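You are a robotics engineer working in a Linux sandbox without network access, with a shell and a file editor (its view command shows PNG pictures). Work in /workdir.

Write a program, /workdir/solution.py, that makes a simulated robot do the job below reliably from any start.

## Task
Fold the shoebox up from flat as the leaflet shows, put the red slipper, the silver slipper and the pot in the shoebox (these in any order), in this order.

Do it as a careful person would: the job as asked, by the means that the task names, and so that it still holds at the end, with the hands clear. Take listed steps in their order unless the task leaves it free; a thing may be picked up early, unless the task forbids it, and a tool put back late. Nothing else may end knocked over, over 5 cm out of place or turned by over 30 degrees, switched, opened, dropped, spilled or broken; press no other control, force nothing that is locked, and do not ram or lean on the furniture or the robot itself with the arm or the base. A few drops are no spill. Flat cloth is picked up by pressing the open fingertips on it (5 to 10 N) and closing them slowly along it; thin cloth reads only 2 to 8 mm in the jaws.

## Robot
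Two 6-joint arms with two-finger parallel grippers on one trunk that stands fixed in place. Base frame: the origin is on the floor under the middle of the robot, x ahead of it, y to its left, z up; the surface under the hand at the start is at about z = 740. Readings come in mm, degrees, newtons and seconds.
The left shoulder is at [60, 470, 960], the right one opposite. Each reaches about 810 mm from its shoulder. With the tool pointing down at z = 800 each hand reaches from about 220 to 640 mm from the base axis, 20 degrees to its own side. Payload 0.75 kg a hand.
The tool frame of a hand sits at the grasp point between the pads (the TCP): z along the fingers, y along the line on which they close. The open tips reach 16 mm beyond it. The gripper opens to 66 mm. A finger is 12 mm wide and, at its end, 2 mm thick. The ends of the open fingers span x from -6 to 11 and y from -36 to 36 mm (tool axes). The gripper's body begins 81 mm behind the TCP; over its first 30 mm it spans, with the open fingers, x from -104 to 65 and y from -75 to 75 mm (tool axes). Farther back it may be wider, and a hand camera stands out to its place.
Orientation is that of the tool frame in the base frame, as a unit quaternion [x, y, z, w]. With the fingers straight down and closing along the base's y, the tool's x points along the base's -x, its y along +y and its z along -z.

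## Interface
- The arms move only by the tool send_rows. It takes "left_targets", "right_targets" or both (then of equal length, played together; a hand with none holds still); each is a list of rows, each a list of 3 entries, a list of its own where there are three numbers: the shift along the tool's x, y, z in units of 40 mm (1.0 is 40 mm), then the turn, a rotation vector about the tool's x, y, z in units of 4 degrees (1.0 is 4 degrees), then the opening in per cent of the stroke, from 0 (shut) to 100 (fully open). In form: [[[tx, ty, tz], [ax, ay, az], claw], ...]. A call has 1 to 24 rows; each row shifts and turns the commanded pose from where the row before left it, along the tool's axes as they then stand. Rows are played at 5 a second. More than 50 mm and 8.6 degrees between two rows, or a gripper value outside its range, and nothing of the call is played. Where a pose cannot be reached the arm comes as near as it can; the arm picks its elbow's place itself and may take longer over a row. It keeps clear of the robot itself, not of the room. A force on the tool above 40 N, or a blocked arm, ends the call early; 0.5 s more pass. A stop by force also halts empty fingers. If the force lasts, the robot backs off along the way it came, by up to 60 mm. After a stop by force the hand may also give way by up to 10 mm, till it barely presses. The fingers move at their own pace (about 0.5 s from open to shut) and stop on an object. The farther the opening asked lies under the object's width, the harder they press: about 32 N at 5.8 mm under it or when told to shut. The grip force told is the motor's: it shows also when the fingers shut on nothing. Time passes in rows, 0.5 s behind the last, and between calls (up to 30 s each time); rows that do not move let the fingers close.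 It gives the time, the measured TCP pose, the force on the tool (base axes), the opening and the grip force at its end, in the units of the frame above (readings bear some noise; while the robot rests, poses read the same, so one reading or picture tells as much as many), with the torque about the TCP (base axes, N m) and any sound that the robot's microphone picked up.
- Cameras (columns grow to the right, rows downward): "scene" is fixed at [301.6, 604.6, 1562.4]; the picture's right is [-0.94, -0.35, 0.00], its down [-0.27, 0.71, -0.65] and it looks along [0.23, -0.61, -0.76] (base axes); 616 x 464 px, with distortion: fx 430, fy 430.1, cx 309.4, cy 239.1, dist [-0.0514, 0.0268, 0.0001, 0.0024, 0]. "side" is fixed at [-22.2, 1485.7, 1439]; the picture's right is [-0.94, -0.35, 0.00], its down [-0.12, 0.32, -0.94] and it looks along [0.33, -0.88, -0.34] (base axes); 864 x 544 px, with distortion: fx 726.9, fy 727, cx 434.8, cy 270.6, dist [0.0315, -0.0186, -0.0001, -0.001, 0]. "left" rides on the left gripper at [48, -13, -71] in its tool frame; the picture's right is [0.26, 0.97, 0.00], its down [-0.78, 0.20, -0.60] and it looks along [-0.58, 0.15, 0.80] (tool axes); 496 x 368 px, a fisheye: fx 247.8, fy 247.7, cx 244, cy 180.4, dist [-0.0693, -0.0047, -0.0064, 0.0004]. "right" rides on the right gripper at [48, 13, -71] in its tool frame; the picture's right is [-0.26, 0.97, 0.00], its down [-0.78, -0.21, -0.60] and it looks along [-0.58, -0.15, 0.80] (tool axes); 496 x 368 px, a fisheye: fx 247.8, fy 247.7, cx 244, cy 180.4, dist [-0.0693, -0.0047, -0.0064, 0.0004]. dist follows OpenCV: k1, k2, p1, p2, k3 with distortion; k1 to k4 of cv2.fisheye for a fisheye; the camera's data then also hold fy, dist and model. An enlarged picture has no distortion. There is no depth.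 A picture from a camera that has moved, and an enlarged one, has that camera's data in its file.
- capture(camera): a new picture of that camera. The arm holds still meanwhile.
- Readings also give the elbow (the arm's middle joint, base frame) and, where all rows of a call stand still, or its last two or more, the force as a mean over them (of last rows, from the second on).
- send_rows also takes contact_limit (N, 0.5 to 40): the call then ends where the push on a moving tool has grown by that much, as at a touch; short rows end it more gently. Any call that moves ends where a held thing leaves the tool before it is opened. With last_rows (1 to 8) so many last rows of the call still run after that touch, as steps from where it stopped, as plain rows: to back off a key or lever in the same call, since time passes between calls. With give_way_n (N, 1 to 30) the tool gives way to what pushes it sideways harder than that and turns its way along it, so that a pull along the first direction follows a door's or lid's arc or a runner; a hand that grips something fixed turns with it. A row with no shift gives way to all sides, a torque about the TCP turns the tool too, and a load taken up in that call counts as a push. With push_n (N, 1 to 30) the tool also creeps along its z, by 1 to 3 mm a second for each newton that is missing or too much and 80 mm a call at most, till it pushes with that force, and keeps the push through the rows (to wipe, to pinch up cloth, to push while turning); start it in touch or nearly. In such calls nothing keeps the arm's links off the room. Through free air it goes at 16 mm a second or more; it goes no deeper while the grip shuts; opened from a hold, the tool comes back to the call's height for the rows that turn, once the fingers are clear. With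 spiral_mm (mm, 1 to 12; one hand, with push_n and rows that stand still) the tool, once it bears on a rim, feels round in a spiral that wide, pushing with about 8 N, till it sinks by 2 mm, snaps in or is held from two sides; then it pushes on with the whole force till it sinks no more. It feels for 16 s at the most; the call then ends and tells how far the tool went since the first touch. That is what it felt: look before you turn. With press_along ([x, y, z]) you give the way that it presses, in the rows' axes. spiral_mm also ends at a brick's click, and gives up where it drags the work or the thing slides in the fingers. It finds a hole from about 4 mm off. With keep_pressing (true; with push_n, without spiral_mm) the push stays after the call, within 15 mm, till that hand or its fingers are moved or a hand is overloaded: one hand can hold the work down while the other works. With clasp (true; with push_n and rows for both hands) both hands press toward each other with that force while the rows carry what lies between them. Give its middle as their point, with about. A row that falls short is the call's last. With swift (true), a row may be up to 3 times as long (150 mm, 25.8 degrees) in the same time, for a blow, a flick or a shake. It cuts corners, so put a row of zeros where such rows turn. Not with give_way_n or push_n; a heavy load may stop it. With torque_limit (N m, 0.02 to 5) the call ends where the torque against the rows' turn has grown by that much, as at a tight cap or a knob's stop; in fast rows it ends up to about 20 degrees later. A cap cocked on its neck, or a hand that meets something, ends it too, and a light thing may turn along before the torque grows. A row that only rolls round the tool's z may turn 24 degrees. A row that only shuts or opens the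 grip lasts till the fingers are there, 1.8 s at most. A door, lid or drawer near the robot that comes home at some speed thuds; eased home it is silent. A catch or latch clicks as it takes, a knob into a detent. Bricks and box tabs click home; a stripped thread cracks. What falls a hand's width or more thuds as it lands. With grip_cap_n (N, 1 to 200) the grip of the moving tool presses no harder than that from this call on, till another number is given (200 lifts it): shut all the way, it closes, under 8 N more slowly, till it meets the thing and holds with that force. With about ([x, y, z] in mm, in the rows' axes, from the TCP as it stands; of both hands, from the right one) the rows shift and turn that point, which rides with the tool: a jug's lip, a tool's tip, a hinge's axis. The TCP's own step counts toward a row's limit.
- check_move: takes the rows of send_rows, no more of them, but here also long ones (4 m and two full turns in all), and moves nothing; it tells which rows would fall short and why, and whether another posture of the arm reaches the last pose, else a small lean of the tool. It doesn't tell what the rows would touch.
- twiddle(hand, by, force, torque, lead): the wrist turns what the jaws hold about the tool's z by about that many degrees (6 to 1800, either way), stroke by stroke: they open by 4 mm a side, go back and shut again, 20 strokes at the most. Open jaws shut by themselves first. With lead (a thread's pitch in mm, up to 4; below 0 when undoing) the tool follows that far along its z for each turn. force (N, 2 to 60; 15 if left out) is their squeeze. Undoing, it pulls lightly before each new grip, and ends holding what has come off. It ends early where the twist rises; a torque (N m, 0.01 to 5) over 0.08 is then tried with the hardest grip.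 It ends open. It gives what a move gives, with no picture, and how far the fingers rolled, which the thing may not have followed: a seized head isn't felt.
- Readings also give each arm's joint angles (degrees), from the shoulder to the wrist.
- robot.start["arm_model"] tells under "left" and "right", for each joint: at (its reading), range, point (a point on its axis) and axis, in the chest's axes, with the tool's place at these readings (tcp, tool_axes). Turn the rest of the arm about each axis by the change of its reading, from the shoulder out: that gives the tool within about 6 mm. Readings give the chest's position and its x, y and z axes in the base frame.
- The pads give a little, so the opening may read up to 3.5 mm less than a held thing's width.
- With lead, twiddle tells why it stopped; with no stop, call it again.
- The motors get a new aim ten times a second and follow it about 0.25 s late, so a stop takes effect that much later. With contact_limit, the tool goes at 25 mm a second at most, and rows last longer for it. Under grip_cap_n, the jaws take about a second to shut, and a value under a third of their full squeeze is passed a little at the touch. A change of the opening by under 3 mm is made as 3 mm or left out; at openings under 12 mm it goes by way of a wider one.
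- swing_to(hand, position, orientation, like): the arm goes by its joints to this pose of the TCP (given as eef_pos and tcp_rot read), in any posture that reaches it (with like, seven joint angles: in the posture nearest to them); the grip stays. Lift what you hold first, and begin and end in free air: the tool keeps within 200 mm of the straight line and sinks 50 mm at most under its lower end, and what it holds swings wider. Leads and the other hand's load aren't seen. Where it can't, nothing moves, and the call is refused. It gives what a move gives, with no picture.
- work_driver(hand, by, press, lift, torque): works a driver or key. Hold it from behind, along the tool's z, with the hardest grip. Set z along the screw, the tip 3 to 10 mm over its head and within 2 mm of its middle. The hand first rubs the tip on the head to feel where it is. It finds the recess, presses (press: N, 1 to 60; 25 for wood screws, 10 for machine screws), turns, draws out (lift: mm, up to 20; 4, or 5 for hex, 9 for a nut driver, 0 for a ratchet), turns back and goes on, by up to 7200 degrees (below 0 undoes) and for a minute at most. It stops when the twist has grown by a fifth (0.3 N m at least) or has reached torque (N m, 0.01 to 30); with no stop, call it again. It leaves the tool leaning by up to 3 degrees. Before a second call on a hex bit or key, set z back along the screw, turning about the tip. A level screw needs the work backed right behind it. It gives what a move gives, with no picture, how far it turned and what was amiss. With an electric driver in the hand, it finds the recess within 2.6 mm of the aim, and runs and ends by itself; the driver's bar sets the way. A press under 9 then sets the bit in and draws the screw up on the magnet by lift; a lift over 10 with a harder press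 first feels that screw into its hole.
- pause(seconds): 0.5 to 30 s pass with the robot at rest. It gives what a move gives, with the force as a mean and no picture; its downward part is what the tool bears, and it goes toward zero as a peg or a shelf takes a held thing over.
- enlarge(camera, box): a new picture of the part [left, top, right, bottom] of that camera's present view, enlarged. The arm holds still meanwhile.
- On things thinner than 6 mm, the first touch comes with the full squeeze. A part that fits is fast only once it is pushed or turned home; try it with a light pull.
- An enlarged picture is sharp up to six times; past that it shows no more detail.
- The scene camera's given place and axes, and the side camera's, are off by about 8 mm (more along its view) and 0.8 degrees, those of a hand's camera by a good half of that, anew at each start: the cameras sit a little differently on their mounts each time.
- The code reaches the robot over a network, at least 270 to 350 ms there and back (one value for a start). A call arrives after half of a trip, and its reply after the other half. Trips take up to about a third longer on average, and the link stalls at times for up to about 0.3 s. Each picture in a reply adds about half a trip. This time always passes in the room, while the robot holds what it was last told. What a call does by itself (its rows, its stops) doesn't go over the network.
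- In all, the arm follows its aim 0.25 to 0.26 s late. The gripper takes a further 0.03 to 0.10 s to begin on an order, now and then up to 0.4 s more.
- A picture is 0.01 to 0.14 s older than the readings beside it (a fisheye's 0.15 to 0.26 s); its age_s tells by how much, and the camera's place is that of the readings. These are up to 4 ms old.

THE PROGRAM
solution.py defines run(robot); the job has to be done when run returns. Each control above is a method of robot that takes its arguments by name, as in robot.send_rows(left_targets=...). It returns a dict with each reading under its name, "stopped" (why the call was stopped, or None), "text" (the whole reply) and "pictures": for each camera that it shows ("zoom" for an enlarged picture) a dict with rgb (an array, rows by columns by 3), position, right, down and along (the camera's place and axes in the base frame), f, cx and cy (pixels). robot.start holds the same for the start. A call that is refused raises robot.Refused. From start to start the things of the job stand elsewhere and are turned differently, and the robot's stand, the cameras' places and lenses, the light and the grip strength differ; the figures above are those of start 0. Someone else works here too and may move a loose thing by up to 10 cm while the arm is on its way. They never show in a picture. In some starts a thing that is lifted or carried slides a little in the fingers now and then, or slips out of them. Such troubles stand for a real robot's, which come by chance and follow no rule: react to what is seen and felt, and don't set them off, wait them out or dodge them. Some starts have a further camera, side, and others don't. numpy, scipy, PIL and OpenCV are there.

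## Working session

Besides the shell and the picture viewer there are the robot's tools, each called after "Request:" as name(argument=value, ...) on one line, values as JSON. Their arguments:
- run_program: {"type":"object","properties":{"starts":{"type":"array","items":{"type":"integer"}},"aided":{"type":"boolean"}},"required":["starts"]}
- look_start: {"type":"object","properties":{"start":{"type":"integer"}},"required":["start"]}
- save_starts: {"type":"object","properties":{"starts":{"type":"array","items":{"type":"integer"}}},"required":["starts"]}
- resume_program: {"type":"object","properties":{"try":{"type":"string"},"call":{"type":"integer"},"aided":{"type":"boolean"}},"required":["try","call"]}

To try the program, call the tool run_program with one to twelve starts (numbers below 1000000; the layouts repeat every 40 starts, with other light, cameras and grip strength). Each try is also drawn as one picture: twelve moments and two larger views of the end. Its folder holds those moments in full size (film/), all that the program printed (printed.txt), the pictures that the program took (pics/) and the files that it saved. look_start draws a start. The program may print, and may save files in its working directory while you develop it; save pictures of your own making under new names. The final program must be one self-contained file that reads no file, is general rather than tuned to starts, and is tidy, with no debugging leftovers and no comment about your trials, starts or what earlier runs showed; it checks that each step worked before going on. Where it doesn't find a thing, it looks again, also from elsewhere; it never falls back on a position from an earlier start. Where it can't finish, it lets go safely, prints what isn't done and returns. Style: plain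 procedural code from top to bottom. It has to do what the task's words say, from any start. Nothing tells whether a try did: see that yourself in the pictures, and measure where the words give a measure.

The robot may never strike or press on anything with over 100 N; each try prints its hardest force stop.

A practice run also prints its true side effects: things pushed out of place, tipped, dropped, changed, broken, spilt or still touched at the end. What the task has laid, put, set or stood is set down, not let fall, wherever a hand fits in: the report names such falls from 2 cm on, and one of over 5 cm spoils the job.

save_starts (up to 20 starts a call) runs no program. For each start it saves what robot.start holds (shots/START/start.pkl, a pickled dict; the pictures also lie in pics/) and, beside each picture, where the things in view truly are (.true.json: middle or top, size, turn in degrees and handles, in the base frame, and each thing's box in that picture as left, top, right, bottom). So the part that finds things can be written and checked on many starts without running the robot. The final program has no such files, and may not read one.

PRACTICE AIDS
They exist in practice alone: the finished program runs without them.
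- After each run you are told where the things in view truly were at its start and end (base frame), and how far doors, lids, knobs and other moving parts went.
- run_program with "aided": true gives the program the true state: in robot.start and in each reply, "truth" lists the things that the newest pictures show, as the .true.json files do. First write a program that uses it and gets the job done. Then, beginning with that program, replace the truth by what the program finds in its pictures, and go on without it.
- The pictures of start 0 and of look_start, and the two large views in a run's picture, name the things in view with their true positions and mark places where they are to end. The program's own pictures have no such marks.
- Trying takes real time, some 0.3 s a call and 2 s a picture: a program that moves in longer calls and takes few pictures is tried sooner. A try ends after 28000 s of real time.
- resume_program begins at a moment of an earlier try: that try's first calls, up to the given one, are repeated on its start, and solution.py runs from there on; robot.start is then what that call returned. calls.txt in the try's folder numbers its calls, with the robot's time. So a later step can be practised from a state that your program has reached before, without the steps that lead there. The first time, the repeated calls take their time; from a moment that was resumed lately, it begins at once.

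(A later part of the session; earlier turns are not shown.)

```bash
cd /workdir; ls; ls src dev tools; wc -l src/* dev/*; cat src/a_base.py
```

```text
dev
pics
runs
shots
solution.py
src
start0
tools
view
dev:
__pycache__
ctr
fold.py
kin.py
lib0.py
lib1.py
lib2.py
lib3.py
vis0.py
wrap.py

src:
a_base.py
b_see.py

tools:
__pycache__
calfit.py
cam.py
dyn.py
geom.py
last.sh
mont.py
plot.py
    348 src/a_base.py
    321 src/b_see.py
      0 dev/__pycache__
      0 dev/ctr
    120 dev/fold.py
     33 dev/kin.py
     87 dev/lib0.py
    115 dev/lib1.py
    114 dev/lib2.py
    115 dev/lib3.py
     57 dev/vis0.py
     64 dev/wrap.py
   1374 total
"""Fold the shoebox as the leaflet shows, then put the two slippers and the pot in it.

Lengths are in mm, forces in N, joint angles in radians and all other angles in degrees.
The box frame has u across the box (away from the robot), v along it (to the left) and z up from the table.
"""
import re
from types import SimpleNamespace

import cv2
import numpy as np
from scipy.ndimage import distance_transform_edt, map_coordinates
from scipy.optimize import least_squares
from scipy.spatial.transform import Rotation

HANDS = ('left', 'right')
SIDE = {'left': 1, 'right': -1}
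OTHER = {'left': 'right', 'right': 'left'}
U, V, W = np.eye(3)
TABLE = 740.0
TIP = 16.0
OPEN = 66.0
NO_FORCE = np.zeros(3)

S = SimpleNamespace()


class Stuck(Exception):
    """The job cannot go on."""


# ---------------------------------------------------------------- geometry

def sin(degrees):
    return np.sin(np.radians(degrees))


def cos(degrees):
    return np.cos(np.radians(degrees))


def about_y(a):
    return np.array([[np.cos(a), 0, np.sin(a)], [0, 1, 0], [-np.sin(a), 0, np.cos(a)]])


def about_z(a):
    return np.array([[np.cos(a), -np.sin(a), 0], [np.sin(a), np.cos(a), 0], [0, 0, 1]])


def heading(degrees):
    return np.array([cos(degrees), sin(degrees), 0])


def frame(rotation, position):
    T = np.eye(4)
    T[:3, :3], T[:3, 3] = rotation, position
    return T


def nudge(x):
    """The frame for a shift x[:3] and a rotation vector x[3:] in degrees."""
    return frame(Rotation.from_rotvec(np.radians(x[3:])).as_matrix(), x[:3])


def on_table(place):
    """The frame of a place (x, y, turn) on the table."""
    return frame(about_z(np.radians(place[2])), [place[0], place[1], TABLE])


def apply(T, points):
    return np.asarray(points, float) @ T[:3, :3].T + T[:3, 3]


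def shifted(T, shift):
    return frame(T[:3, :3], T[:3, 3] + shift)


def tool_pose(point, along, across, offset=0.0):
    """The tool pose with the fingers along `along`, closing along `across`, and `point` level with
    the fingertips, `offset` from their middle."""
    z = along / np.linalg.norm(along)
    y = across - z * (across @ z)
    y = y / np.linalg.norm(y)
    return frame(np.column_stack([np.cross(y, z), y, z]), np.asarray(point, float) - y * offset - z * TIP)


def step_count(A, B, mm, degrees):
    turn = np.degrees(Rotation.from_matrix(B[:3, :3] @ A[:3, :3].T).magnitude())
    return max(1, int(np.ceil(max(np.linalg.norm(B[:3, 3] - A[:3, 3]) / mm, turn / degrees) - 1e-6)))


def between(A, B, share):
    turn = Rotation.from_matrix(B[:3, :3] @ A[:3, :3].T).as_rotvec()
    return frame(Rotation.from_rotvec(turn * share).as_matrix() @ A[:3, :3], A[:3, 3] + (B[:3, 3] - A[:3, 3]) * share)


# ---------------------------------------------------------------- the arms

SHOULDER = {hand: np.array([60, 470 * SIDE[hand], 960.0]) for hand in HANDS}
UPPER_ARM, FOREARM, WRIST_TO_TCP, ELBOW_OFFSET = 305.85, 300.0, 199.8, np.radians(11.23)
JOINT_LOW = np.radians([-170, -100, 6, -170, -100, -168])
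JOINT_HIGH = np.radians([170, 67, 172, 170, 120, 168])
REACH = 578.0
# The platform that carries the arms: its front edge and its top, with a margin.
PLATFORM_X, PLATFORM_Z = 178.0, 865.0
# Outer points of a hand in its tool frame: the rail, the camera and the housing opposite the camera.
HAND_HULL = np.array([[0, 75, -81], [0, -75, -81], [66, 25, -65], [66, -25, -65], [-104, 22, -81], [-104, -22, -81],
                      [0, 38, TIP], [0, -38, TIP], [0, 0, -WRIST_TO_TCP]])
# Joint stiffness (N m per radian), and how far a joint rests off its aim (degrees), at no load and per N m of it.
STIFFNESS = np.array([210, 330, 300, 85, 85, 15.0])
SAG, SAG_PER_LOAD = np.array([0, 0, 0, 0, -0.1, -0.1]), np.array([0, -0.19, -0.09, -0.69, -0.64, 0])
DRAG, DRAG_PER_LOAD = np.array([0.16, 0.63, 0.39, 0.16, 0.2, 0.24]), np.array([0, 0.07, 0, 0.2, 0.19, 0])


def chain(hand, q):
    """The tool pose at the joint angles q, a point on each joint's axis, and the axes."""
    s, shoulder = SIDE[hand], SHOULDER[hand]
    base = about_z(-s * q[0])
    elbow = shoulder + base @ about_y(q[1] + ELBOW_OFFSET) @ W * UPPER_ARM
    forearm = base @ about_y(q[1] + q[2])
    wrist = elbow + forearm @ W * FOREARM
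    rolled = forearm @ about_z(-s * q[3])
    tool = rolled @ about_y(q[4]) @ about_z(-s * q[5])
    points = np.array([shoulder, shoulder, elbow, wrist, wrist, wrist])
    axes = np.array([-s * W, base @ V, base @ V, -s * forearm @ W, rolled @ V, -s * tool @ W])
    return frame(tool, wrist + tool @ W * WRIST_TO_TCP), points, axes


def wrist_reach(hand, T):
    return T[..., :3, 3] - T[..., :3, 2] * WRIST_TO_TCP - SHOULDER[hand]


def joints_for(hand, T):
    """The joint angles for one tool pose or an array of them."""
    s = SIDE[hand]
    x, y, z = np.moveaxis(wrist_reach(hand, T), -1, 0)
    azimuth, out = np.arctan2(y, x), np.hypot(x, y)
    bend = np.arccos(np.clip((out ** 2 + z ** 2 - UPPER_ARM ** 2 - FOREARM ** 2) / (2 * UPPER_ARM * FOREARM), -1, 1))
    raised = np.arctan2(out, z) - np.arctan2(FOREARM * np.sin(bend), UPPER_ARM + FOREARM * np.cos(bend))
    pitch = raised + bend
    ca, sa, cp, sp = np.cos(azimuth), np.sin(azimuth), np.cos(pitch), np.sin(pitch)
    forearm = np.moveaxis(np.array([[ca * cp, sa * cp, -sp], [-sa, ca, 0 * ca], [ca * sp, sa * sp, cp]]), (0, 1), (-2, -1))
    M = forearm @ T[..., :3, :3]
    return np.stack([-s * azimuth, raised - ELBOW_OFFSET, bend + ELBOW_OFFSET, -s * np.arctan2(M[..., 1, 2], M[..., 0, 2]),
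                     np.arccos(np.clip(M[..., 2, 2], -1, 1)), -s * np.arctan2(M[..., 2, 1], -M[..., 2, 0])], -1)


def slack(hand, T):
    """By how much (about mm) the arm can hold these poses within its reach and joints, clear of its platform."""
    q = joints_for(hand, T)
    hull = T[..., :3, :3] @ HAND_HULL.T + T[..., :3, 3:]
    return np.min([REACH - np.linalg.norm(wrist_reach(hand, T), axis=-1),
                   2 * np.degrees(np.minimum(q - JOINT_LOW, JOINT_HIGH - q).min(-1)),
                   2 * (np.degrees(q[..., 4]) - 8),
                   np.maximum(hull[..., 0, :] - PLATFORM_X, hull[..., 2, :] - PLATFORM_Z).min(-1)], axis=0)


def command_for(hand, q, sense, force=NO_FORCE):
    """The pose to command so that the soft joints rest at q and the fingertips push with `force`.
    `sense` (-1 to 1) is the way that each joint last moved, against its friction."""
    T, points, axes = chain(hand, q)

    def torques(at, push):
        return (axes * np.cross(at - points, push)).sum(1) / 1000

    weight = torques(apply(T, [-8, 0, 80 - WRIST_TO_TCP]), -8.83 * W)
    weight[:3] += torques((points[2] + points[3]) / 2, -6.87 * W)[:3]
    weight[:2] += torques((points[1] + points[2]) / 2, -7.85 * W)[:2]
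    lag = SAG + SAG_PER_LOAD * weight + sense * (DRAG + DRAG_PER_LOAD * abs(weight))
    return chain(hand, q + np.radians(lag) + torques(apply(T, W * TIP), force) / STIFFNESS)[0]


def true_pose(hand, q, errors=None):
    """Where the tool truly is at the readings q. The errors are six joint offsets, six of the arm's
    base and six of the camera's mount."""
    errors = S.arm[hand].errors if errors is None else errors
    return base_error(errors) @ chain(hand, q + np.radians(errors[:6]))[0]


def base_error(errors):
    middle = on_table([400, 0, 0])
    return middle @ nudge(errors[6:12]) @ np.linalg.inv(middle)


def readings_for(hand, T):
    errors = S.arm[hand].errors
    return joints_for(hand, np.linalg.inv(base_error(errors)) @ T) - np.radians(errors[:6])


def read_pose(hand):
    return frame(Rotation.from_quat(S.reply[hand + '_tcp_rot']).as_matrix(), S.reply[hand + '_eef_pos'])


def here(hand):
    return true_pose(hand, joints_for(hand, read_pose(hand)))


def opening(hand):
    return S.reply[hand + '_opening']


# ---------------------------------------------------------------- moving

def way(pose=None, jaws=None, force=None):
    """A waypoint. What is left out stays as it was."""
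    return pose, jaws, force


def take_stock(hand):
    """Go on from where the hand is, pushing on nothing."""
    arm = S.arm[hand]
    arm.q, arm.sense, arm.force = joints_for(hand, read_pose(hand)), np.zeros(6), NO_FORCE
    arm.goal = true_pose(hand, arm.q)
    arm.aim = arm.command = command_for(hand, arm.q, 0)


def plan_commands(hand, waypoints, mm, degrees, ease):
    """The commanded poses and openings that lead the true tool through the waypoints.
    Over the first `ease` of them the joints only take up their friction."""
    arm, path = S.arm[hand], []
    for pose, jaws, force in waypoints:
        pose = arm.goal if pose is None else pose
        jaws = arm.jaws if jaws is None else jaws
        force = arm.force if force is None else force
        count = max(step_count(arm.goal, pose, mm, degrees), int(np.linalg.norm(force - arm.force) / 6))
        for share in np.arange(1, count + 1) / count:
            path.append((readings_for(hand, between(arm.goal, pose, share)), arm.jaws + (jaws - arm.jaws) * share,
                         arm.force + (force - arm.force) * share))
        arm.goal, arm.jaws, arm.force = pose, jaws, force
    commands, turnabout = [], np.radians(0.06)
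    if ease:
        sense = 0.8 * np.clip((path[-1][0] - arm.q) / turnabout, -1, 1)
        commands = [(command_for(hand, arm.q, arm.sense + (sense - arm.sense) * k / ease), path[0][1])
                    for k in range(1, ease + 1)]
        arm.sense = sense
    for q, jaws, force in path:
        arm.sense, arm.q = np.clip(arm.sense + (q - arm.q) / turnabout, -1, 1), q
        commands.append((command_for(hand, q, arm.sense, force), jaws))
    return commands


def rows_for(commands):
    """Rows for each hand from its present command on, of equal number, and the command after each row."""
    rows, after = {hand: [] for hand in commands}, {hand: [S.arm[hand].command] for hand in commands}
    for k in range(max(map(len, commands.values()))):
        ends = {hand: c[min(k, len(c) - 1)] for hand, c in commands.items()}
        count = max(step_count(after[hand][-1], end[0], 45, 8) for hand, end in ends.items())
        for hand, (pose, jaws) in ends.items():
            start = after[hand][-1]
            for share in np.arange(1, count + 1) / count:
                after[hand].append(between(start, pose, share))
                step = np.linalg.inv(after[hand][-2]) @ after[hand][-1]
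                turn = np.degrees(Rotation.from_matrix(step[:3, :3]).as_rotvec())
                rows[hand].append([(step[:3, 3] / 40).tolist(), (turn / 4).tolist(), float(np.clip(jaws / OPEN * 100, 0, 100))])
    return rows, after


def note(reply):
    """Keep a reply. A stop takes the push off both arms."""
    S.reply = reply
    S.heard += reply.get('heard') or ''
    if reply['stopped']:
        for hand in HANDS:
            S.arm[hand].command = command_for(hand, joints_for(hand, read_pose(hand)), 0)
    return reply['stopped']


def play(commands, persist, **options):
    """Send the commands. With `persist`, go on when something springs out of the jaws."""
    for hand in HANDS:
        arm = S.arm[hand]
        if hand not in commands and arm.force.any() and not np.allclose(arm.command, arm.aim):
            rows = rows_for({hand: [(arm.aim, arm.jaws)]})[0][hand]
            arm.command = arm.aim
            note(S.robot.send_rows(**{hand + '_targets': rows}))
    rows, after = rows_for(commands)
    for first in range(0, len(next(iter(rows.values()))), 24):
        for hand in rows:
            S.arm[hand].command = after[hand][min(first + 24, len(rows[hand]))]
        stop = note(S.robot.send_rows(**{hand + '_targets': r[first:first + 24] for hand, r in rows.items()}, **options))
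        if stop and persist and 'held thing' in stop:
            done = first + int(re.search(r'row (\d+)', stop).group(1))
            rest = {hand: [(pose, row[2] / 100 * OPEN) for pose, row in zip(after[hand][done:], rows[hand][done - 1:])]
                    for hand in rows}
            return play(rest, persist - 1, **options)
        if stop:
            for hand in rows:
                take_stock(hand)
            return False
    return True


def move_both(paths, mm=15, degrees=7, wait=0, ease=0, persist=4, **options):
    """Lead the hands through their waypoints, by at most `mm` and `degrees` a row. False if they were stopped."""
    commands = {}
    for hand, waypoints in paths.items():
        commands[hand] = plan_commands(hand, waypoints, mm, degrees, ease)
        commands[hand] += commands[hand][-1:] * wait
        S.arm[hand].aim = commands[hand][-1][0]
    return play(commands, persist, **options)


def move(hand, *waypoints, **options):
    return move_both({hand: waypoints}, **options)


def swing(hand, T):
    """Go to T through free air by the joints."""
    arm = S.arm[hand]
    q = readings_for(hand, T)
    sense = np.clip((q - arm.q) / np.radians(0.5), -1, 1)
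    command = command_for(hand, q, sense)
    try:
        reply = S.robot.swing_to(hand=hand, position=command[:3, 3].tolist(), like=np.insert(np.degrees(q), 2, 0).tolist(),
                                 orientation=Rotation.from_matrix(command[:3, :3]).as_quat().tolist())
    except S.robot.Refused:
        return False
    arm.q, arm.sense, arm.goal, arm.force, arm.command, arm.aim = q, sense, T, NO_FORCE, command, command
    if note(reply):
        take_stock(hand)
        return False
    return True


def lifted(T, height):
    """T, raised if need be so that its fingertips are `height` over the table."""
    return shifted(T, W * max(0, TABLE + TIP + height - T[2, 3]))


def rest_pose(hand):
    return tool_pose([330, 380 * SIDE[hand], TABLE + 220], -W, V)


def travel(hand, T, jaws=None, height=110):
    """Rise, and swing to a pose over T."""
    arm = S.arm[hand]
    if arm.goal[2, 3] < TABLE + TIP + height - 1 or arm.force.any():
        move(hand, way(force=NO_FORCE), way(lifted(arm.goal, 20)), way(lifted(arm.goal, height)), mm=25)
    if jaws is not None and abs(jaws - arm.jaws) > 1:
        move(hand, way(jaws=jaws), grip_cap_n=200)
    if not (swing(hand, lifted(T, height)) or swing(hand, rest_pose(hand)) and swing(hand, lifted(T, height))):
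        raise Stuck(f'the {hand} arm cannot get to its place')


def park(hand):
    if not np.allclose(S.arm[hand].goal, rest_pose(hand)):
        travel(hand, rest_pose(hand))

wc: dev/__pycache__: Is a directory
```

```bash
cd /workdir; cat src/b_see.py; cat dev/wrap.py; cat solution.py
```

```text
# ---------------------------------------------------------------- pictures

# The map of the table: its near right corner, its size in cells and the size of a cell.
MAP_X, MAP_Y, MAP_SHAPE, CELL = 60.0, -720.0, (200, 360), 4.0


def picture(camera):
    """A new picture, with the camera's best known pose."""
    shot = S.robot.capture(camera=camera)['pictures'][camera]
    light = np.log(cv2.GaussianBlur(shot['rgb'].astype(np.float32), (0, 0), 0.7) + 8)
    view = SimpleNamespace(camera=camera, lens=shot, pose=camera_frame(shot), light=light)
    view.magenta = light[..., 0] + light[..., 2] - 2 * light[..., 1]
    view.lit = light[..., 0] > np.percentile(light[..., 0], 80) - 1.15
    if camera in HANDS:
        view.q = joints_for(camera, view.pose @ np.linalg.inv(S.arm[camera].mount))
        view.pose = camera_pose(camera, view.q, S.arm[camera].errors)
    return view


def camera_frame(shot):
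    axes = np.column_stack([shot['right'], shot['down'], shot['along']])
    return frame(Rotation.from_matrix(axes).as_matrix(), shot['position'])


def camera_pose(hand, q, errors):
    return true_pose(hand, q, errors) @ nudge(errors[12:]) @ S.arm[hand].mount


def pixels(view, points, pose=None):
    """Where points of the base frame show in the picture; far outside it if they do not."""
    lens, pose = view.lens, view.pose if pose is None else pose
    x, y, z = np.moveaxis((points - pose[:3, 3]) @ pose[:3, :3], -1, 0)
    k = lens.get('dist', np.zeros(5))
    angle = np.arctan2(np.hypot(x, y), z)
    if lens.get('model') == 'fisheye':
        scale = angle * np.polyval([k[3], k[2], k[1], k[0], 1], angle ** 2) / (np.hypot(x, y) + 1e-9)
        a, b, unseen = x * scale, y * scale, angle > 1.0
    else:
        a, b, unseen = x / np.maximum(z, 1), y / np.maximum(z, 1), angle > 0.85
        r2 = a * a + b * b
        gain = np.polyval([k[4], k[1], k[0], 1], r2)
        a, b = a * gain + 2 * k[2] * a * b + k[3] * (r2 + 2 * a * a), b * gain + 2 * k[3] * a * b + k[2] * (r2 + 2 * b * b)
    place = np.stack([lens['f'] * a + lens['cx'], lens.get('fy', lens['f']) * b + lens['cy']], -1)
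    place[unseen] = -1000
    return place


def sample(image, places, outside=0.0):
    return map_coordinates(image.astype(np.float32), [places[..., 1], places[..., 0]], order=1, cval=outside)


def map_points(height=0.0):
    i, j = np.indices(MAP_SHAPE)
    return np.stack([MAP_X + i * CELL, MAP_Y + j * CELL, np.full(MAP_SHAPE, TABLE + height)], -1)


def on_map(layer, points):
    """The values of a map at points of the base frame."""
    return map_coordinates(layer, [(points[..., 0] - MAP_X) / CELL, (points[..., 1] - MAP_Y) / CELL], order=1, mode='nearest')


# ---------------------------------------------------------------- the box

CARD = 1.7
HALF_WIDTH, HALF_LENGTH, EAR_HINGE, WALL = 76.0, 105.7, 103.4, 57.0
WALL_EDGE, FLAP_EDGE = 133.2, 223.0
WALL_NAME = {-1: 'front', 1: 'back'}


def box_panels():
    """Each panel of the blank: its parent, the direction in which it leaves it, its hinge's distance
    from the middle, and its outline as it lies flat, beginning at one end of the hinge."""
    panels = {'floor': (None, U, 0, [(-76, -105.7), (76, -105.7), (76, 105.7), (-76, 105.7)])}
    ear = np.array([(131.7, 103.4), (128.5, 152), (116, 174.3), (82, 174.3), (78.3, 170.5), (78.3, 103.4)])
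    for across, wall in WALL_NAME.items():
        outline = np.array([(76, -103.4), (133.2, -103.4), (133.2, 103.4), (76, 103.4)]) * [across, 1]
        panels[wall] = ('floor', U * across, HALF_WIDTH, outline)
        for hand, s in SIDE.items():
            panels[f'{hand} {wall} ear'] = (wall, V * s, EAR_HINGE, ear * [across, s])
    for hand, s in SIDE.items():
        parent = 'floor'
        for name, near, far, wide, narrow in (('outer', 105.7, 162.7, 77.2, 77.2), ('top', 162.7, 167.6, 74.5, 74.5),
                                              ('inner', 167.6, 223, 74.5, 71)):
            outline = np.array([(wide, near), (narrow, far), (-narrow, far), (-wide, near)]) * [1, s]
            panels[f'{hand} {name}'] = (parent, V * s, near, outline)
            parent = f'{hand} {name}'
    return {name: SimpleNamespace(parent=parent, out=out, hinge=hinge, outline=np.c_[outline, np.zeros(len(outline))])
            for name, (parent, out, hinge, outline) in panels.items()}


PANELS = box_panels()


def panel_frames(place, folds):
    """For each panel, the frame that carries its flat outline to where it stands."""
    frames = {}
    for name, panel in PANELS.items():
        if panel.parent is None:
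            frames[name] = shifted(on_table(place), W * CARD / 2)
        else:
            turn = Rotation.from_rotvec(np.cross(panel.out, W) * np.radians(folds[name])).as_matrix()
            frames[name] = frames[panel.parent] @ frame(turn, (np.eye(3) - turn) @ panel.out * panel.hinge)
    return frames


def faces(eye, place, folds):
    """As panel_frames, for the face of each panel that is turned to the eye."""
    return {name: shifted(T, T[:3, 2] * CARD / 2 * np.sign((eye - T[:3, 3]) @ T[:3, 2]))
            for name, T in panel_frames(place, folds).items()}


def cast(eye, points):
    """The points of the table that these points hide from the eye."""
    return (eye + (points - eye) * ((eye[2] - TABLE) / (eye[2] - points[..., 2:])))[..., :2]


def shadow(eye, place, folds, cell, size):
    """The part of the table that the box hides from the eye, as a square map round the box's middle."""
    mask = np.zeros((size, size), np.uint8)
    for name, T in faces(eye, place, folds).items():
        corners = (cast(eye, apply(T, PANELS[name].outline)) - place[:2]) / cell + size // 2
        cv2.fillConvexPoly(mask, np.round(corners[:, ::-1] * 16).astype(np.int32), 1, shift=4)
    return mask


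def edge_marks(name):
    """Marks along a flat panel's edges: each a point, one beside it on the edge and one inside the panel."""
    outline, marks = PANELS[name].outline, []
    for a, b in zip(outline, np.roll(outline, -1, 0)):
        length = np.linalg.norm(b - a)
        if length < 9:
            continue
        along = (b - a) / length
        inward = np.cross(W, along) * np.sign(np.cross(W, along) @ (outline.mean(0) - a))
        for point in a + np.linspace(2.5, length - 2.5, int(length / 4))[:, None] * along:
            tab = abs(point[1]) > FLAP_EDGE - 1 and 24 < abs(point[0]) < 57
            if not tab:
                marks.append([point, point + along, point + inward])
    return np.array(marks)


MARKS = {name: edge_marks(name) for name in PANELS}


def outline_marks(eye, place, folds):
    """For each panel, the marks that the eye sees against the table."""
    mask, chosen = shadow(eye, place, folds, 1.0, 900), {}
    for name, T in faces(eye, place, folds).items():
        point, beside, inside = np.moveaxis(cast(eye, apply(T, MARKS[name])), 1, 0)
        normal = (beside - point)[:, ::-1] * [1, -1]
        normal /= np.linalg.norm(normal, axis=1, keepdims=True) + 1e-9
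        depth = (normal * (inside - point)).sum(1)
        free = abs(depth) > 0.2
        for distance in (3, 7):
            beyond = point - normal * np.sign(depth)[:, None] * distance - place[:2] + 450
            free &= map_coordinates(mask, beyond.T, order=0) == 0
        chosen[name] = MARKS[name][free]
    return chosen


def search_box(views, place, folds, shift, turn):
    """The place within `shift` and `turn` of the given one where the box best covers the pink in the pictures."""
    size, best = 161, (-np.inf, place)
    pink = 0
    for view in views:
        evidence = np.clip((view.magenta - 0.05) / 0.1, -1, 1) * view.lit
        pink = pink + sample(evidence, pixels(view, map_points()))
    pink = np.pad(np.clip(pink, -1, 1), size // 2)
    near = np.linalg.norm(map_points()[..., :2] - place[:2], axis=-1) <= shift
    for angle in place[2] + np.arange(-turn, turn + 1, 3):
        mask = shadow(views[0].pose[:3, 3], np.r_[place[:2], angle], folds, CELL, size)
        template = 2.0 * mask - cv2.dilate(mask, np.ones((17, 17), np.uint8))
        score = np.where(near, cv2.matchTemplate(pink, template.astype(np.float32), cv2.TM_CCORR) / abs(template).sum(), -1)
        cell = np.unravel_index(score.argmax(), MAP_SHAPE)
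        if score[cell] > best[0]:
            best = score[cell], np.r_[map_points()[cell][:2], angle]
    return best[1], best[0]


def fit_edges(view, project, spread, radii):
    """Find the parameters x, of about the given spread, that lay the marks project(x) on the edges of the pink.
    Gives them, their covariance, and for each mark whether it could be seen and whether it lies on an edge."""
    x = np.zeros(len(spread))
    for radius in radii:
        point, beside, inside = np.moveaxis(project(x), 1, 0)
        normal = (beside - point)[:, ::-1] * [1, -1]
        normal /= np.linalg.norm(normal, axis=1, keepdims=True) + 1e-9
        normal *= -np.sign((normal * (inside - point)).sum(1, keepdims=True))
        offsets = np.arange(-radius - 1.5, radius + 1.6, 0.5)
        line = point[:, None] + normal[:, None] * offsets[:, None]
        magenta, lit = np.minimum(sample(view.magenta, line), 0.45), sample(view.lit, line) > 0.5
        visible = lit[:, 6:] & lit[:, :-6]
        fall = (magenta[:, :-6] - magenta[:, 6:]) * visible * (magenta[:, 6:] < 0.15)
        found = fall.max(1) > max(0.08, 0.4 * np.percentile(fall.max(1), 90))
        peak = np.maximum(fall - 0.6 * fall.max(1, keepdims=True), 0) * (abs(np.arange(fall.shape[1]) - fall.argmax(1)[:, None]) <= 4)
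        target = point + normal * ((peak @ offsets[3:-3]) / (peak.sum(1) + 1e-9))[:, None]
        prior = np.diag((max(1, radius / 2) / spread) ** 2)
        for _ in range(3):
            now = project(x)[:, 0]
            miss = ((now - target) * normal).sum(1)
            slope = np.stack([((project(x + step)[:, 0] - now) * normal).sum(1) / 0.05 for step in np.eye(len(x)) * 0.05], 1)
            weight = found * (abs(slope).max(1) < 100) / (1 + (miss / max(0.6, radius / 4)) ** 2)
            information = slope.T @ (slope * weight[:, None]) + prior
            x -= np.linalg.solve(information, slope.T @ (weight * miss) + prior @ x)
    return x, np.linalg.inv(information), visible.mean(1) > 0.8, found & (abs(miss) < 1.5)


# ---------------------------------------------------------------- finding the blank and calibrating the hands

# Poses for calibration: the camera's u, v and height over the blank, the way it faces, and the hand's lean
# toward that way and to the left of it. They are given for the left hand.
CALIBRATION_VIEWS = ((0, 170, 320, -90, 0, 0), (-30, 130, 290, 0, 10, 0), (0, 110, 290, 80, 20, 0), (-40, 60, 210, 45, 0, 22),
                     (0, 210, 220, -90, -22, 0), (-90, 100, 210, -30, -10, -20), (60, 140, 220, -140, 15, 20),
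                     (40, 130, 300, -185, 15, 0))
ERROR_SPREAD = np.array([0.4, 0.4, 0.4, 2, 2.5, 2, 5, 5, 2, 0.3, 0.3, 0.3, 4, 4, 4, 0.5, 0.5, 0.5])


def view_pose(hand, eye, facing, lean, side_lean=0):
    """A tool pose with the camera at `eye`, or as near to it as the arm can bring it."""
    back = W + np.tan(np.radians(lean)) * heading(facing) + np.tan(np.radians(side_lean)) * heading(facing + 90)
    T = tool_pose(NO_FORCE, -back, heading(facing + 90))
    T = shifted(T, eye - apply(T, S.arm[hand].mount[:3, 3]))
    shifts = np.array([r * heading(a) for r in range(0, 300, 10) for a in range(0, 360, 15)])
    poses = np.repeat(T[None], len(shifts), 0)
    poses[:, :3, 3] += shifts
    return poses[np.argmax(np.minimum(slack(hand, poses), 5))]


def find_blank():
    """Roughly where the flat blank lies."""
    views = [picture('scene')]
    for ahead, aside in ((350, 200), (450, 300), (300, 450)):
        for hand, s in SIDE.items():
            travel(hand, view_pose(hand, np.array([ahead, aside * s, TABLE + 360]), -80 * s, 5), OPEN)
            views.append(picture(hand))
            park(hand)
        place, score = search_box(views, np.array([400.0, 0, 0]), S.folds, 400, 90)
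        if score > 0.4:
            return place
    raise Stuck('the flat shoebox is not to be seen')


def measure_camera(view):
    """The camera's pose in the frame of the flat blank, and its covariance; None if the blank does not show well."""
    place = search_box([view], S.place, S.folds, 120, 12)[0]
    chosen = outline_marks(view.pose[:3, 3], place, S.folds)
    marks = apply(shifted(on_table(place), W * CARD), np.concatenate(list(chosen.values())))
    pivot = shifted(np.eye(4), W * 250)

    def pose(x):
        return view.pose @ pivot @ nudge(x) @ np.linalg.inv(pivot)

    x, covariance, visible, matched = fit_edges(view, lambda x: pixels(view, marks, pose(x)), np.array([20.0] * 3 + [4] * 3),
                                                (16, 12, 8, 5, 3, 3))
    if matched.sum() < max(50, 0.5 * visible.sum()):
        return None
    return SimpleNamespace(view=view, pose=np.linalg.inv(on_table(place)) @ pose(x) @ pivot, pivot=pivot,
                           whiten=np.linalg.inv(np.linalg.cholesky(covariance + np.diag([0.5] * 3 + [0.1] * 3) ** 2)))


def fit_errors(sights):
    """Fit the blank's place and both arms' errors to the measured camera poses. Gives each sight's misfit."""
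    def misfits(x):
        errors, rows = dict(zip(HANDS, x[3:].reshape(2, -1))), []
        for sight in sights:
            hand = sight.view.camera
            off = np.linalg.inv(on_table(x[:3]) @ sight.pose) @ camera_pose(hand, sight.view.q, errors[hand]) @ sight.pivot
            rows.append(sight.whiten @ np.r_[off[:3, 3], np.degrees(Rotation.from_matrix(off[:3, :3]).as_rotvec())])
        return np.array(rows)

    start = np.r_[S.place, S.arm['left'].errors, S.arm['right'].errors]
    x = least_squares(lambda x: np.r_[misfits(x).ravel(), x[3:] / np.tile(ERROR_SPREAD, 2)], start,
                      loss='soft_l1', f_scale=2, max_nfev=12).x
    S.place = x[:3]
    for hand, errors in zip(HANDS, x[3:].reshape(2, -1)):
        S.arm[hand].errors = errors
        S.arm[hand].goal = true_pose(hand, S.arm[hand].q)
    return np.sqrt((misfits(x) ** 2).mean(1))


def calibrate():
    """Learn from pictures of the blank how far the hands truly are from their readings. Gives the pictures."""
    for _ in range(3):
        S.place, views, sights = find_blank(), [], []
        for hand, s in SIDE.items():
            for u, v, height, facing, lean, side_lean in CALIBRATION_VIEWS:
                eye = apply(on_table(S.place), [u, v * s, height])
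                travel(hand, view_pose(hand, eye, facing * s, lean, side_lean * s))
                views.append(picture(hand))
                sight = measure_camera(views[-1])
                if sight:
                    sights.append(sight)
                    if sum(other.view.camera == hand for other in sights) in (1, 3):
                        fit_errors(sights)
            park(hand)
        if not sights:
            continue
        misfit = fit_errors(sights)
        good = [sight for sight, value in zip(sights, misfit) if value < 2.5]
        if all(sum(sight.view.camera == hand for sight in good) >= 6 for hand in HANDS):
            fit_errors(good)
            for view in views:
                view.pose = camera_pose(view.camera, view.q, S.arm[view.camera].errors)
            return views
        for hand in HANDS:
            S.arm[hand].errors = np.zeros(18)
            S.arm[hand].goal = true_pose(hand, S.arm[hand].q)
    raise Stuck('the hands cannot be calibrated on the flat shoebox')


def begin(robot):
    S.robot, S.reply, S.heard, S.arm = robot, robot.start, '', {}
    S.folds = {name: 0.0 for name in PANELS if name != 'floor'}
    for hand in HANDS:
        mount = np.linalg.inv(read_pose(hand)) @ camera_frame(robot.start['pictures'][hand])
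        S.arm[hand] = SimpleNamespace(mount=mount, errors=np.zeros(18), jaws=opening(hand))
        take_stock(hand)
    for hand in HANDS:
        park(hand)


import sys,os,pickle,types,glob,time,inspect,traceback,copy
import numpy as np
np.set_printoptions(precision=1,suppress=True,linewidth=250)
def source(): return ''.join(open(f).read() for f in sorted(glob.glob('/workdir/src/[a-z]_*.py')))
def load(keep=False):
    m=types.ModuleType('sol'); src=source(); sys.modules['sol']=m
    if keep: open('sol_used.py','w').write(src)
    exec(compile(src,os.path.abspath('sol_used.py') if keep else 'sol','exec'),m.__dict__); return m
LOG=None
def log(*a): print(*a,file=LOG,flush=True)
def short(t): return ''.join(w[0] for w in t['name'][8:].split()).upper()
ORDER=('FW','BW','LFE','LBE','RFE','RBE','LOW','LWT','LIW','ROW','RWT','RIW')
def true_place(T):
    b=T['shoebox']; a0=np.radians((b['yaw']+180)%180-90); H={short(t):t for t in T.values() if 'pivot' in t}
    M={'FW':(-76,0),'BW':(76,0),'LOW':(0,105.7),'ROW':(0,-105.7)}
    p=np.array([(0,0)]+[M[k] for k in M if k in H],float); q=np.array([b['centre'][:2]]+[H[k]['pivot'][:2] for k in M if k in H],float)
    pc,qc=p.mean(0),q.mean(0); a=np.angle((((q-qc)@[1,1j])*np.conj((p-pc)@[1,1j])).sum()+8000*np.exp(1j*a0)); c=qc@[1,1j]-np.exp(1j*a)*(pc@[1,1j])
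    return np.array([c.real,c.imag,np.degrees(a)])
class Spy:
    def __init__(s,robot,m,n=0):
        s.r=robot; s.m=m; s.n=n; s.start=robot.start; s.Refused=robot.Refused; s.T={}; s.last=''; s.place=None; s.t=0; s.shots=[]; s.eat(robot.start)
    def eat(s,r):
        T={t['name']:t for t in r.get('truth',[])}; s.T.update(T); s.t=r.get('time',s.t)
        if 'shoebox' in T: s.place=true_place(T)
    def folds(s): return {short(t):t['now'] for t in s.T.values() if 'now' in t}
    def state(s):
        if s.place is None: return ''
        F=s.folds(); return f"[{s.place[0]:.0f} {s.place[1]:.0f} {s.place[2]:.1f}] "+' '.join(f"{k}={F[k]:.0f}" for k in ORDER if k in F and abs(F[k])>.6)
    def __getattr__(s,name):
        def f(**k):
            fr=[x for x in traceback.extract_stack() if x.filename.endswith('sol_used.py')]
            who=[x for x in fr if x.name not in ('play','move_both','move','swing','picture','travel','park','<listcomp>')]
            tag=f'{who[-1].name}:{who[-1].lineno}' if who else ''
            try: r=getattr(s.r,name)(**k)
            except s.Refused as e: s.n+=1; log(f'#{s.n} {tag} {name} REFUSED',str(e)[:200]); raise
            s.n+=1; s.eat(r); S=s.m.S; out=''
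            if name=='capture':
                s.shots.append(dict(n=s.n,tag=tag,camera=k['camera'],T=copy.deepcopy(s.T),place=s.place,folds=s.folds(),S=snap(S),pic=r['pictures'][k['camera']]))
                pickle.dump(s.shots.pop(),open(f'shot_{s.n:04d}.pkl','wb'))
            if 'time' in r:
                old=S.reply; S.reply=r
                for h in ('left','right'):
                    if h+'_targets' in k:
                        e=s.m.here(h)[:3,3]-S.arm[h].goal[:3,3]; out+=f" {h[0].upper()}{e.round(0)} F{np.array(r[h+'_force']).round(0)} o{r[h+'_opening']:.1f}/{r[h+'_finger_force']:.0f}"
                S.reply=old
            far=[l for l in r.get('text','').split('\n') if 'out of reach' in l or 'falls short' in l or 'fell short' in l]
            st=s.state(); new=' '.join(x for x in st.replace(' ','_',2).split() if x not in s.last.replace(' ','_',2).split()); s.last=st
            log(f"#{s.n} {s.t:.0f}s {tag} {name[:4] if name!='send_rows' else ''}{out}".replace('. ',' ').replace('.]',']'),new,('STOP '+r['stopped'][:100]) if r.get('stopped') else '',r.get('heard') or '',*far)
            return r
        return f
def snap(S): return pickle.dumps({k:v for k,v in vars(S).items() if k not in ('robot','reply')}|{'reply':{k:v for k,v in S.reply.items() if k not in('pictures','truth','text')}})
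def setup(robot,resume=None,stages=()):
    global LOG; LOG=open('log.txt','w'); m=load(True); spy=Spy(robot,m,resume[1] if resume else 0)
    if resume:
        vars(m.S).update(pickle.load(open(f'/workdir/runs/{resume[0]}/state_{resume[1]:04d}.pkl','rb'))); m.S.robot=spy
    def stage(name):
        g=getattr(m,name)
        def f(*a,**k):
            open(f'state_{spy.n:04d}.pkl','wb').write(snap(m.S)); log(f'> {name}{a} @{spy.n} {spy.state()}'); r=g(*a,**k)
            log(f'< {name} @{spy.n} ->',r if isinstance(r,(bool,np.bool_,float,int,str,type(None))) else '',f'est {m.S.place}' if hasattr(m.S,'place') else '',spy.state()); open(f'state_{spy.n:04d}.pkl','wb').write(snap(m.S)); return r
        setattr(m,name,f)
    for n in stages: stage(n)
    m.print=lambda *a:(log('PRINT',*a),print(*a))
    return m,spy
import sys; sys.path.insert(0,'/workdir/dev')
import wrap, pickle, numpy as np
from wrap import log
def run(robot):
    m,spy=wrap.setup(robot,stages=('find_blank','calibrate'))
    fe=m.fit_errors
    def fit(s):
        r=fe(s); log('FIT',len(s),r,m.S.place,m.S.arm['left'].errors,m.S.arm['right'].errors); return r
    m.fit_errors=fit
    m.begin(spy); views=m.calibrate(); pickle.dump(views,open('views.pkl','wb'))
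```

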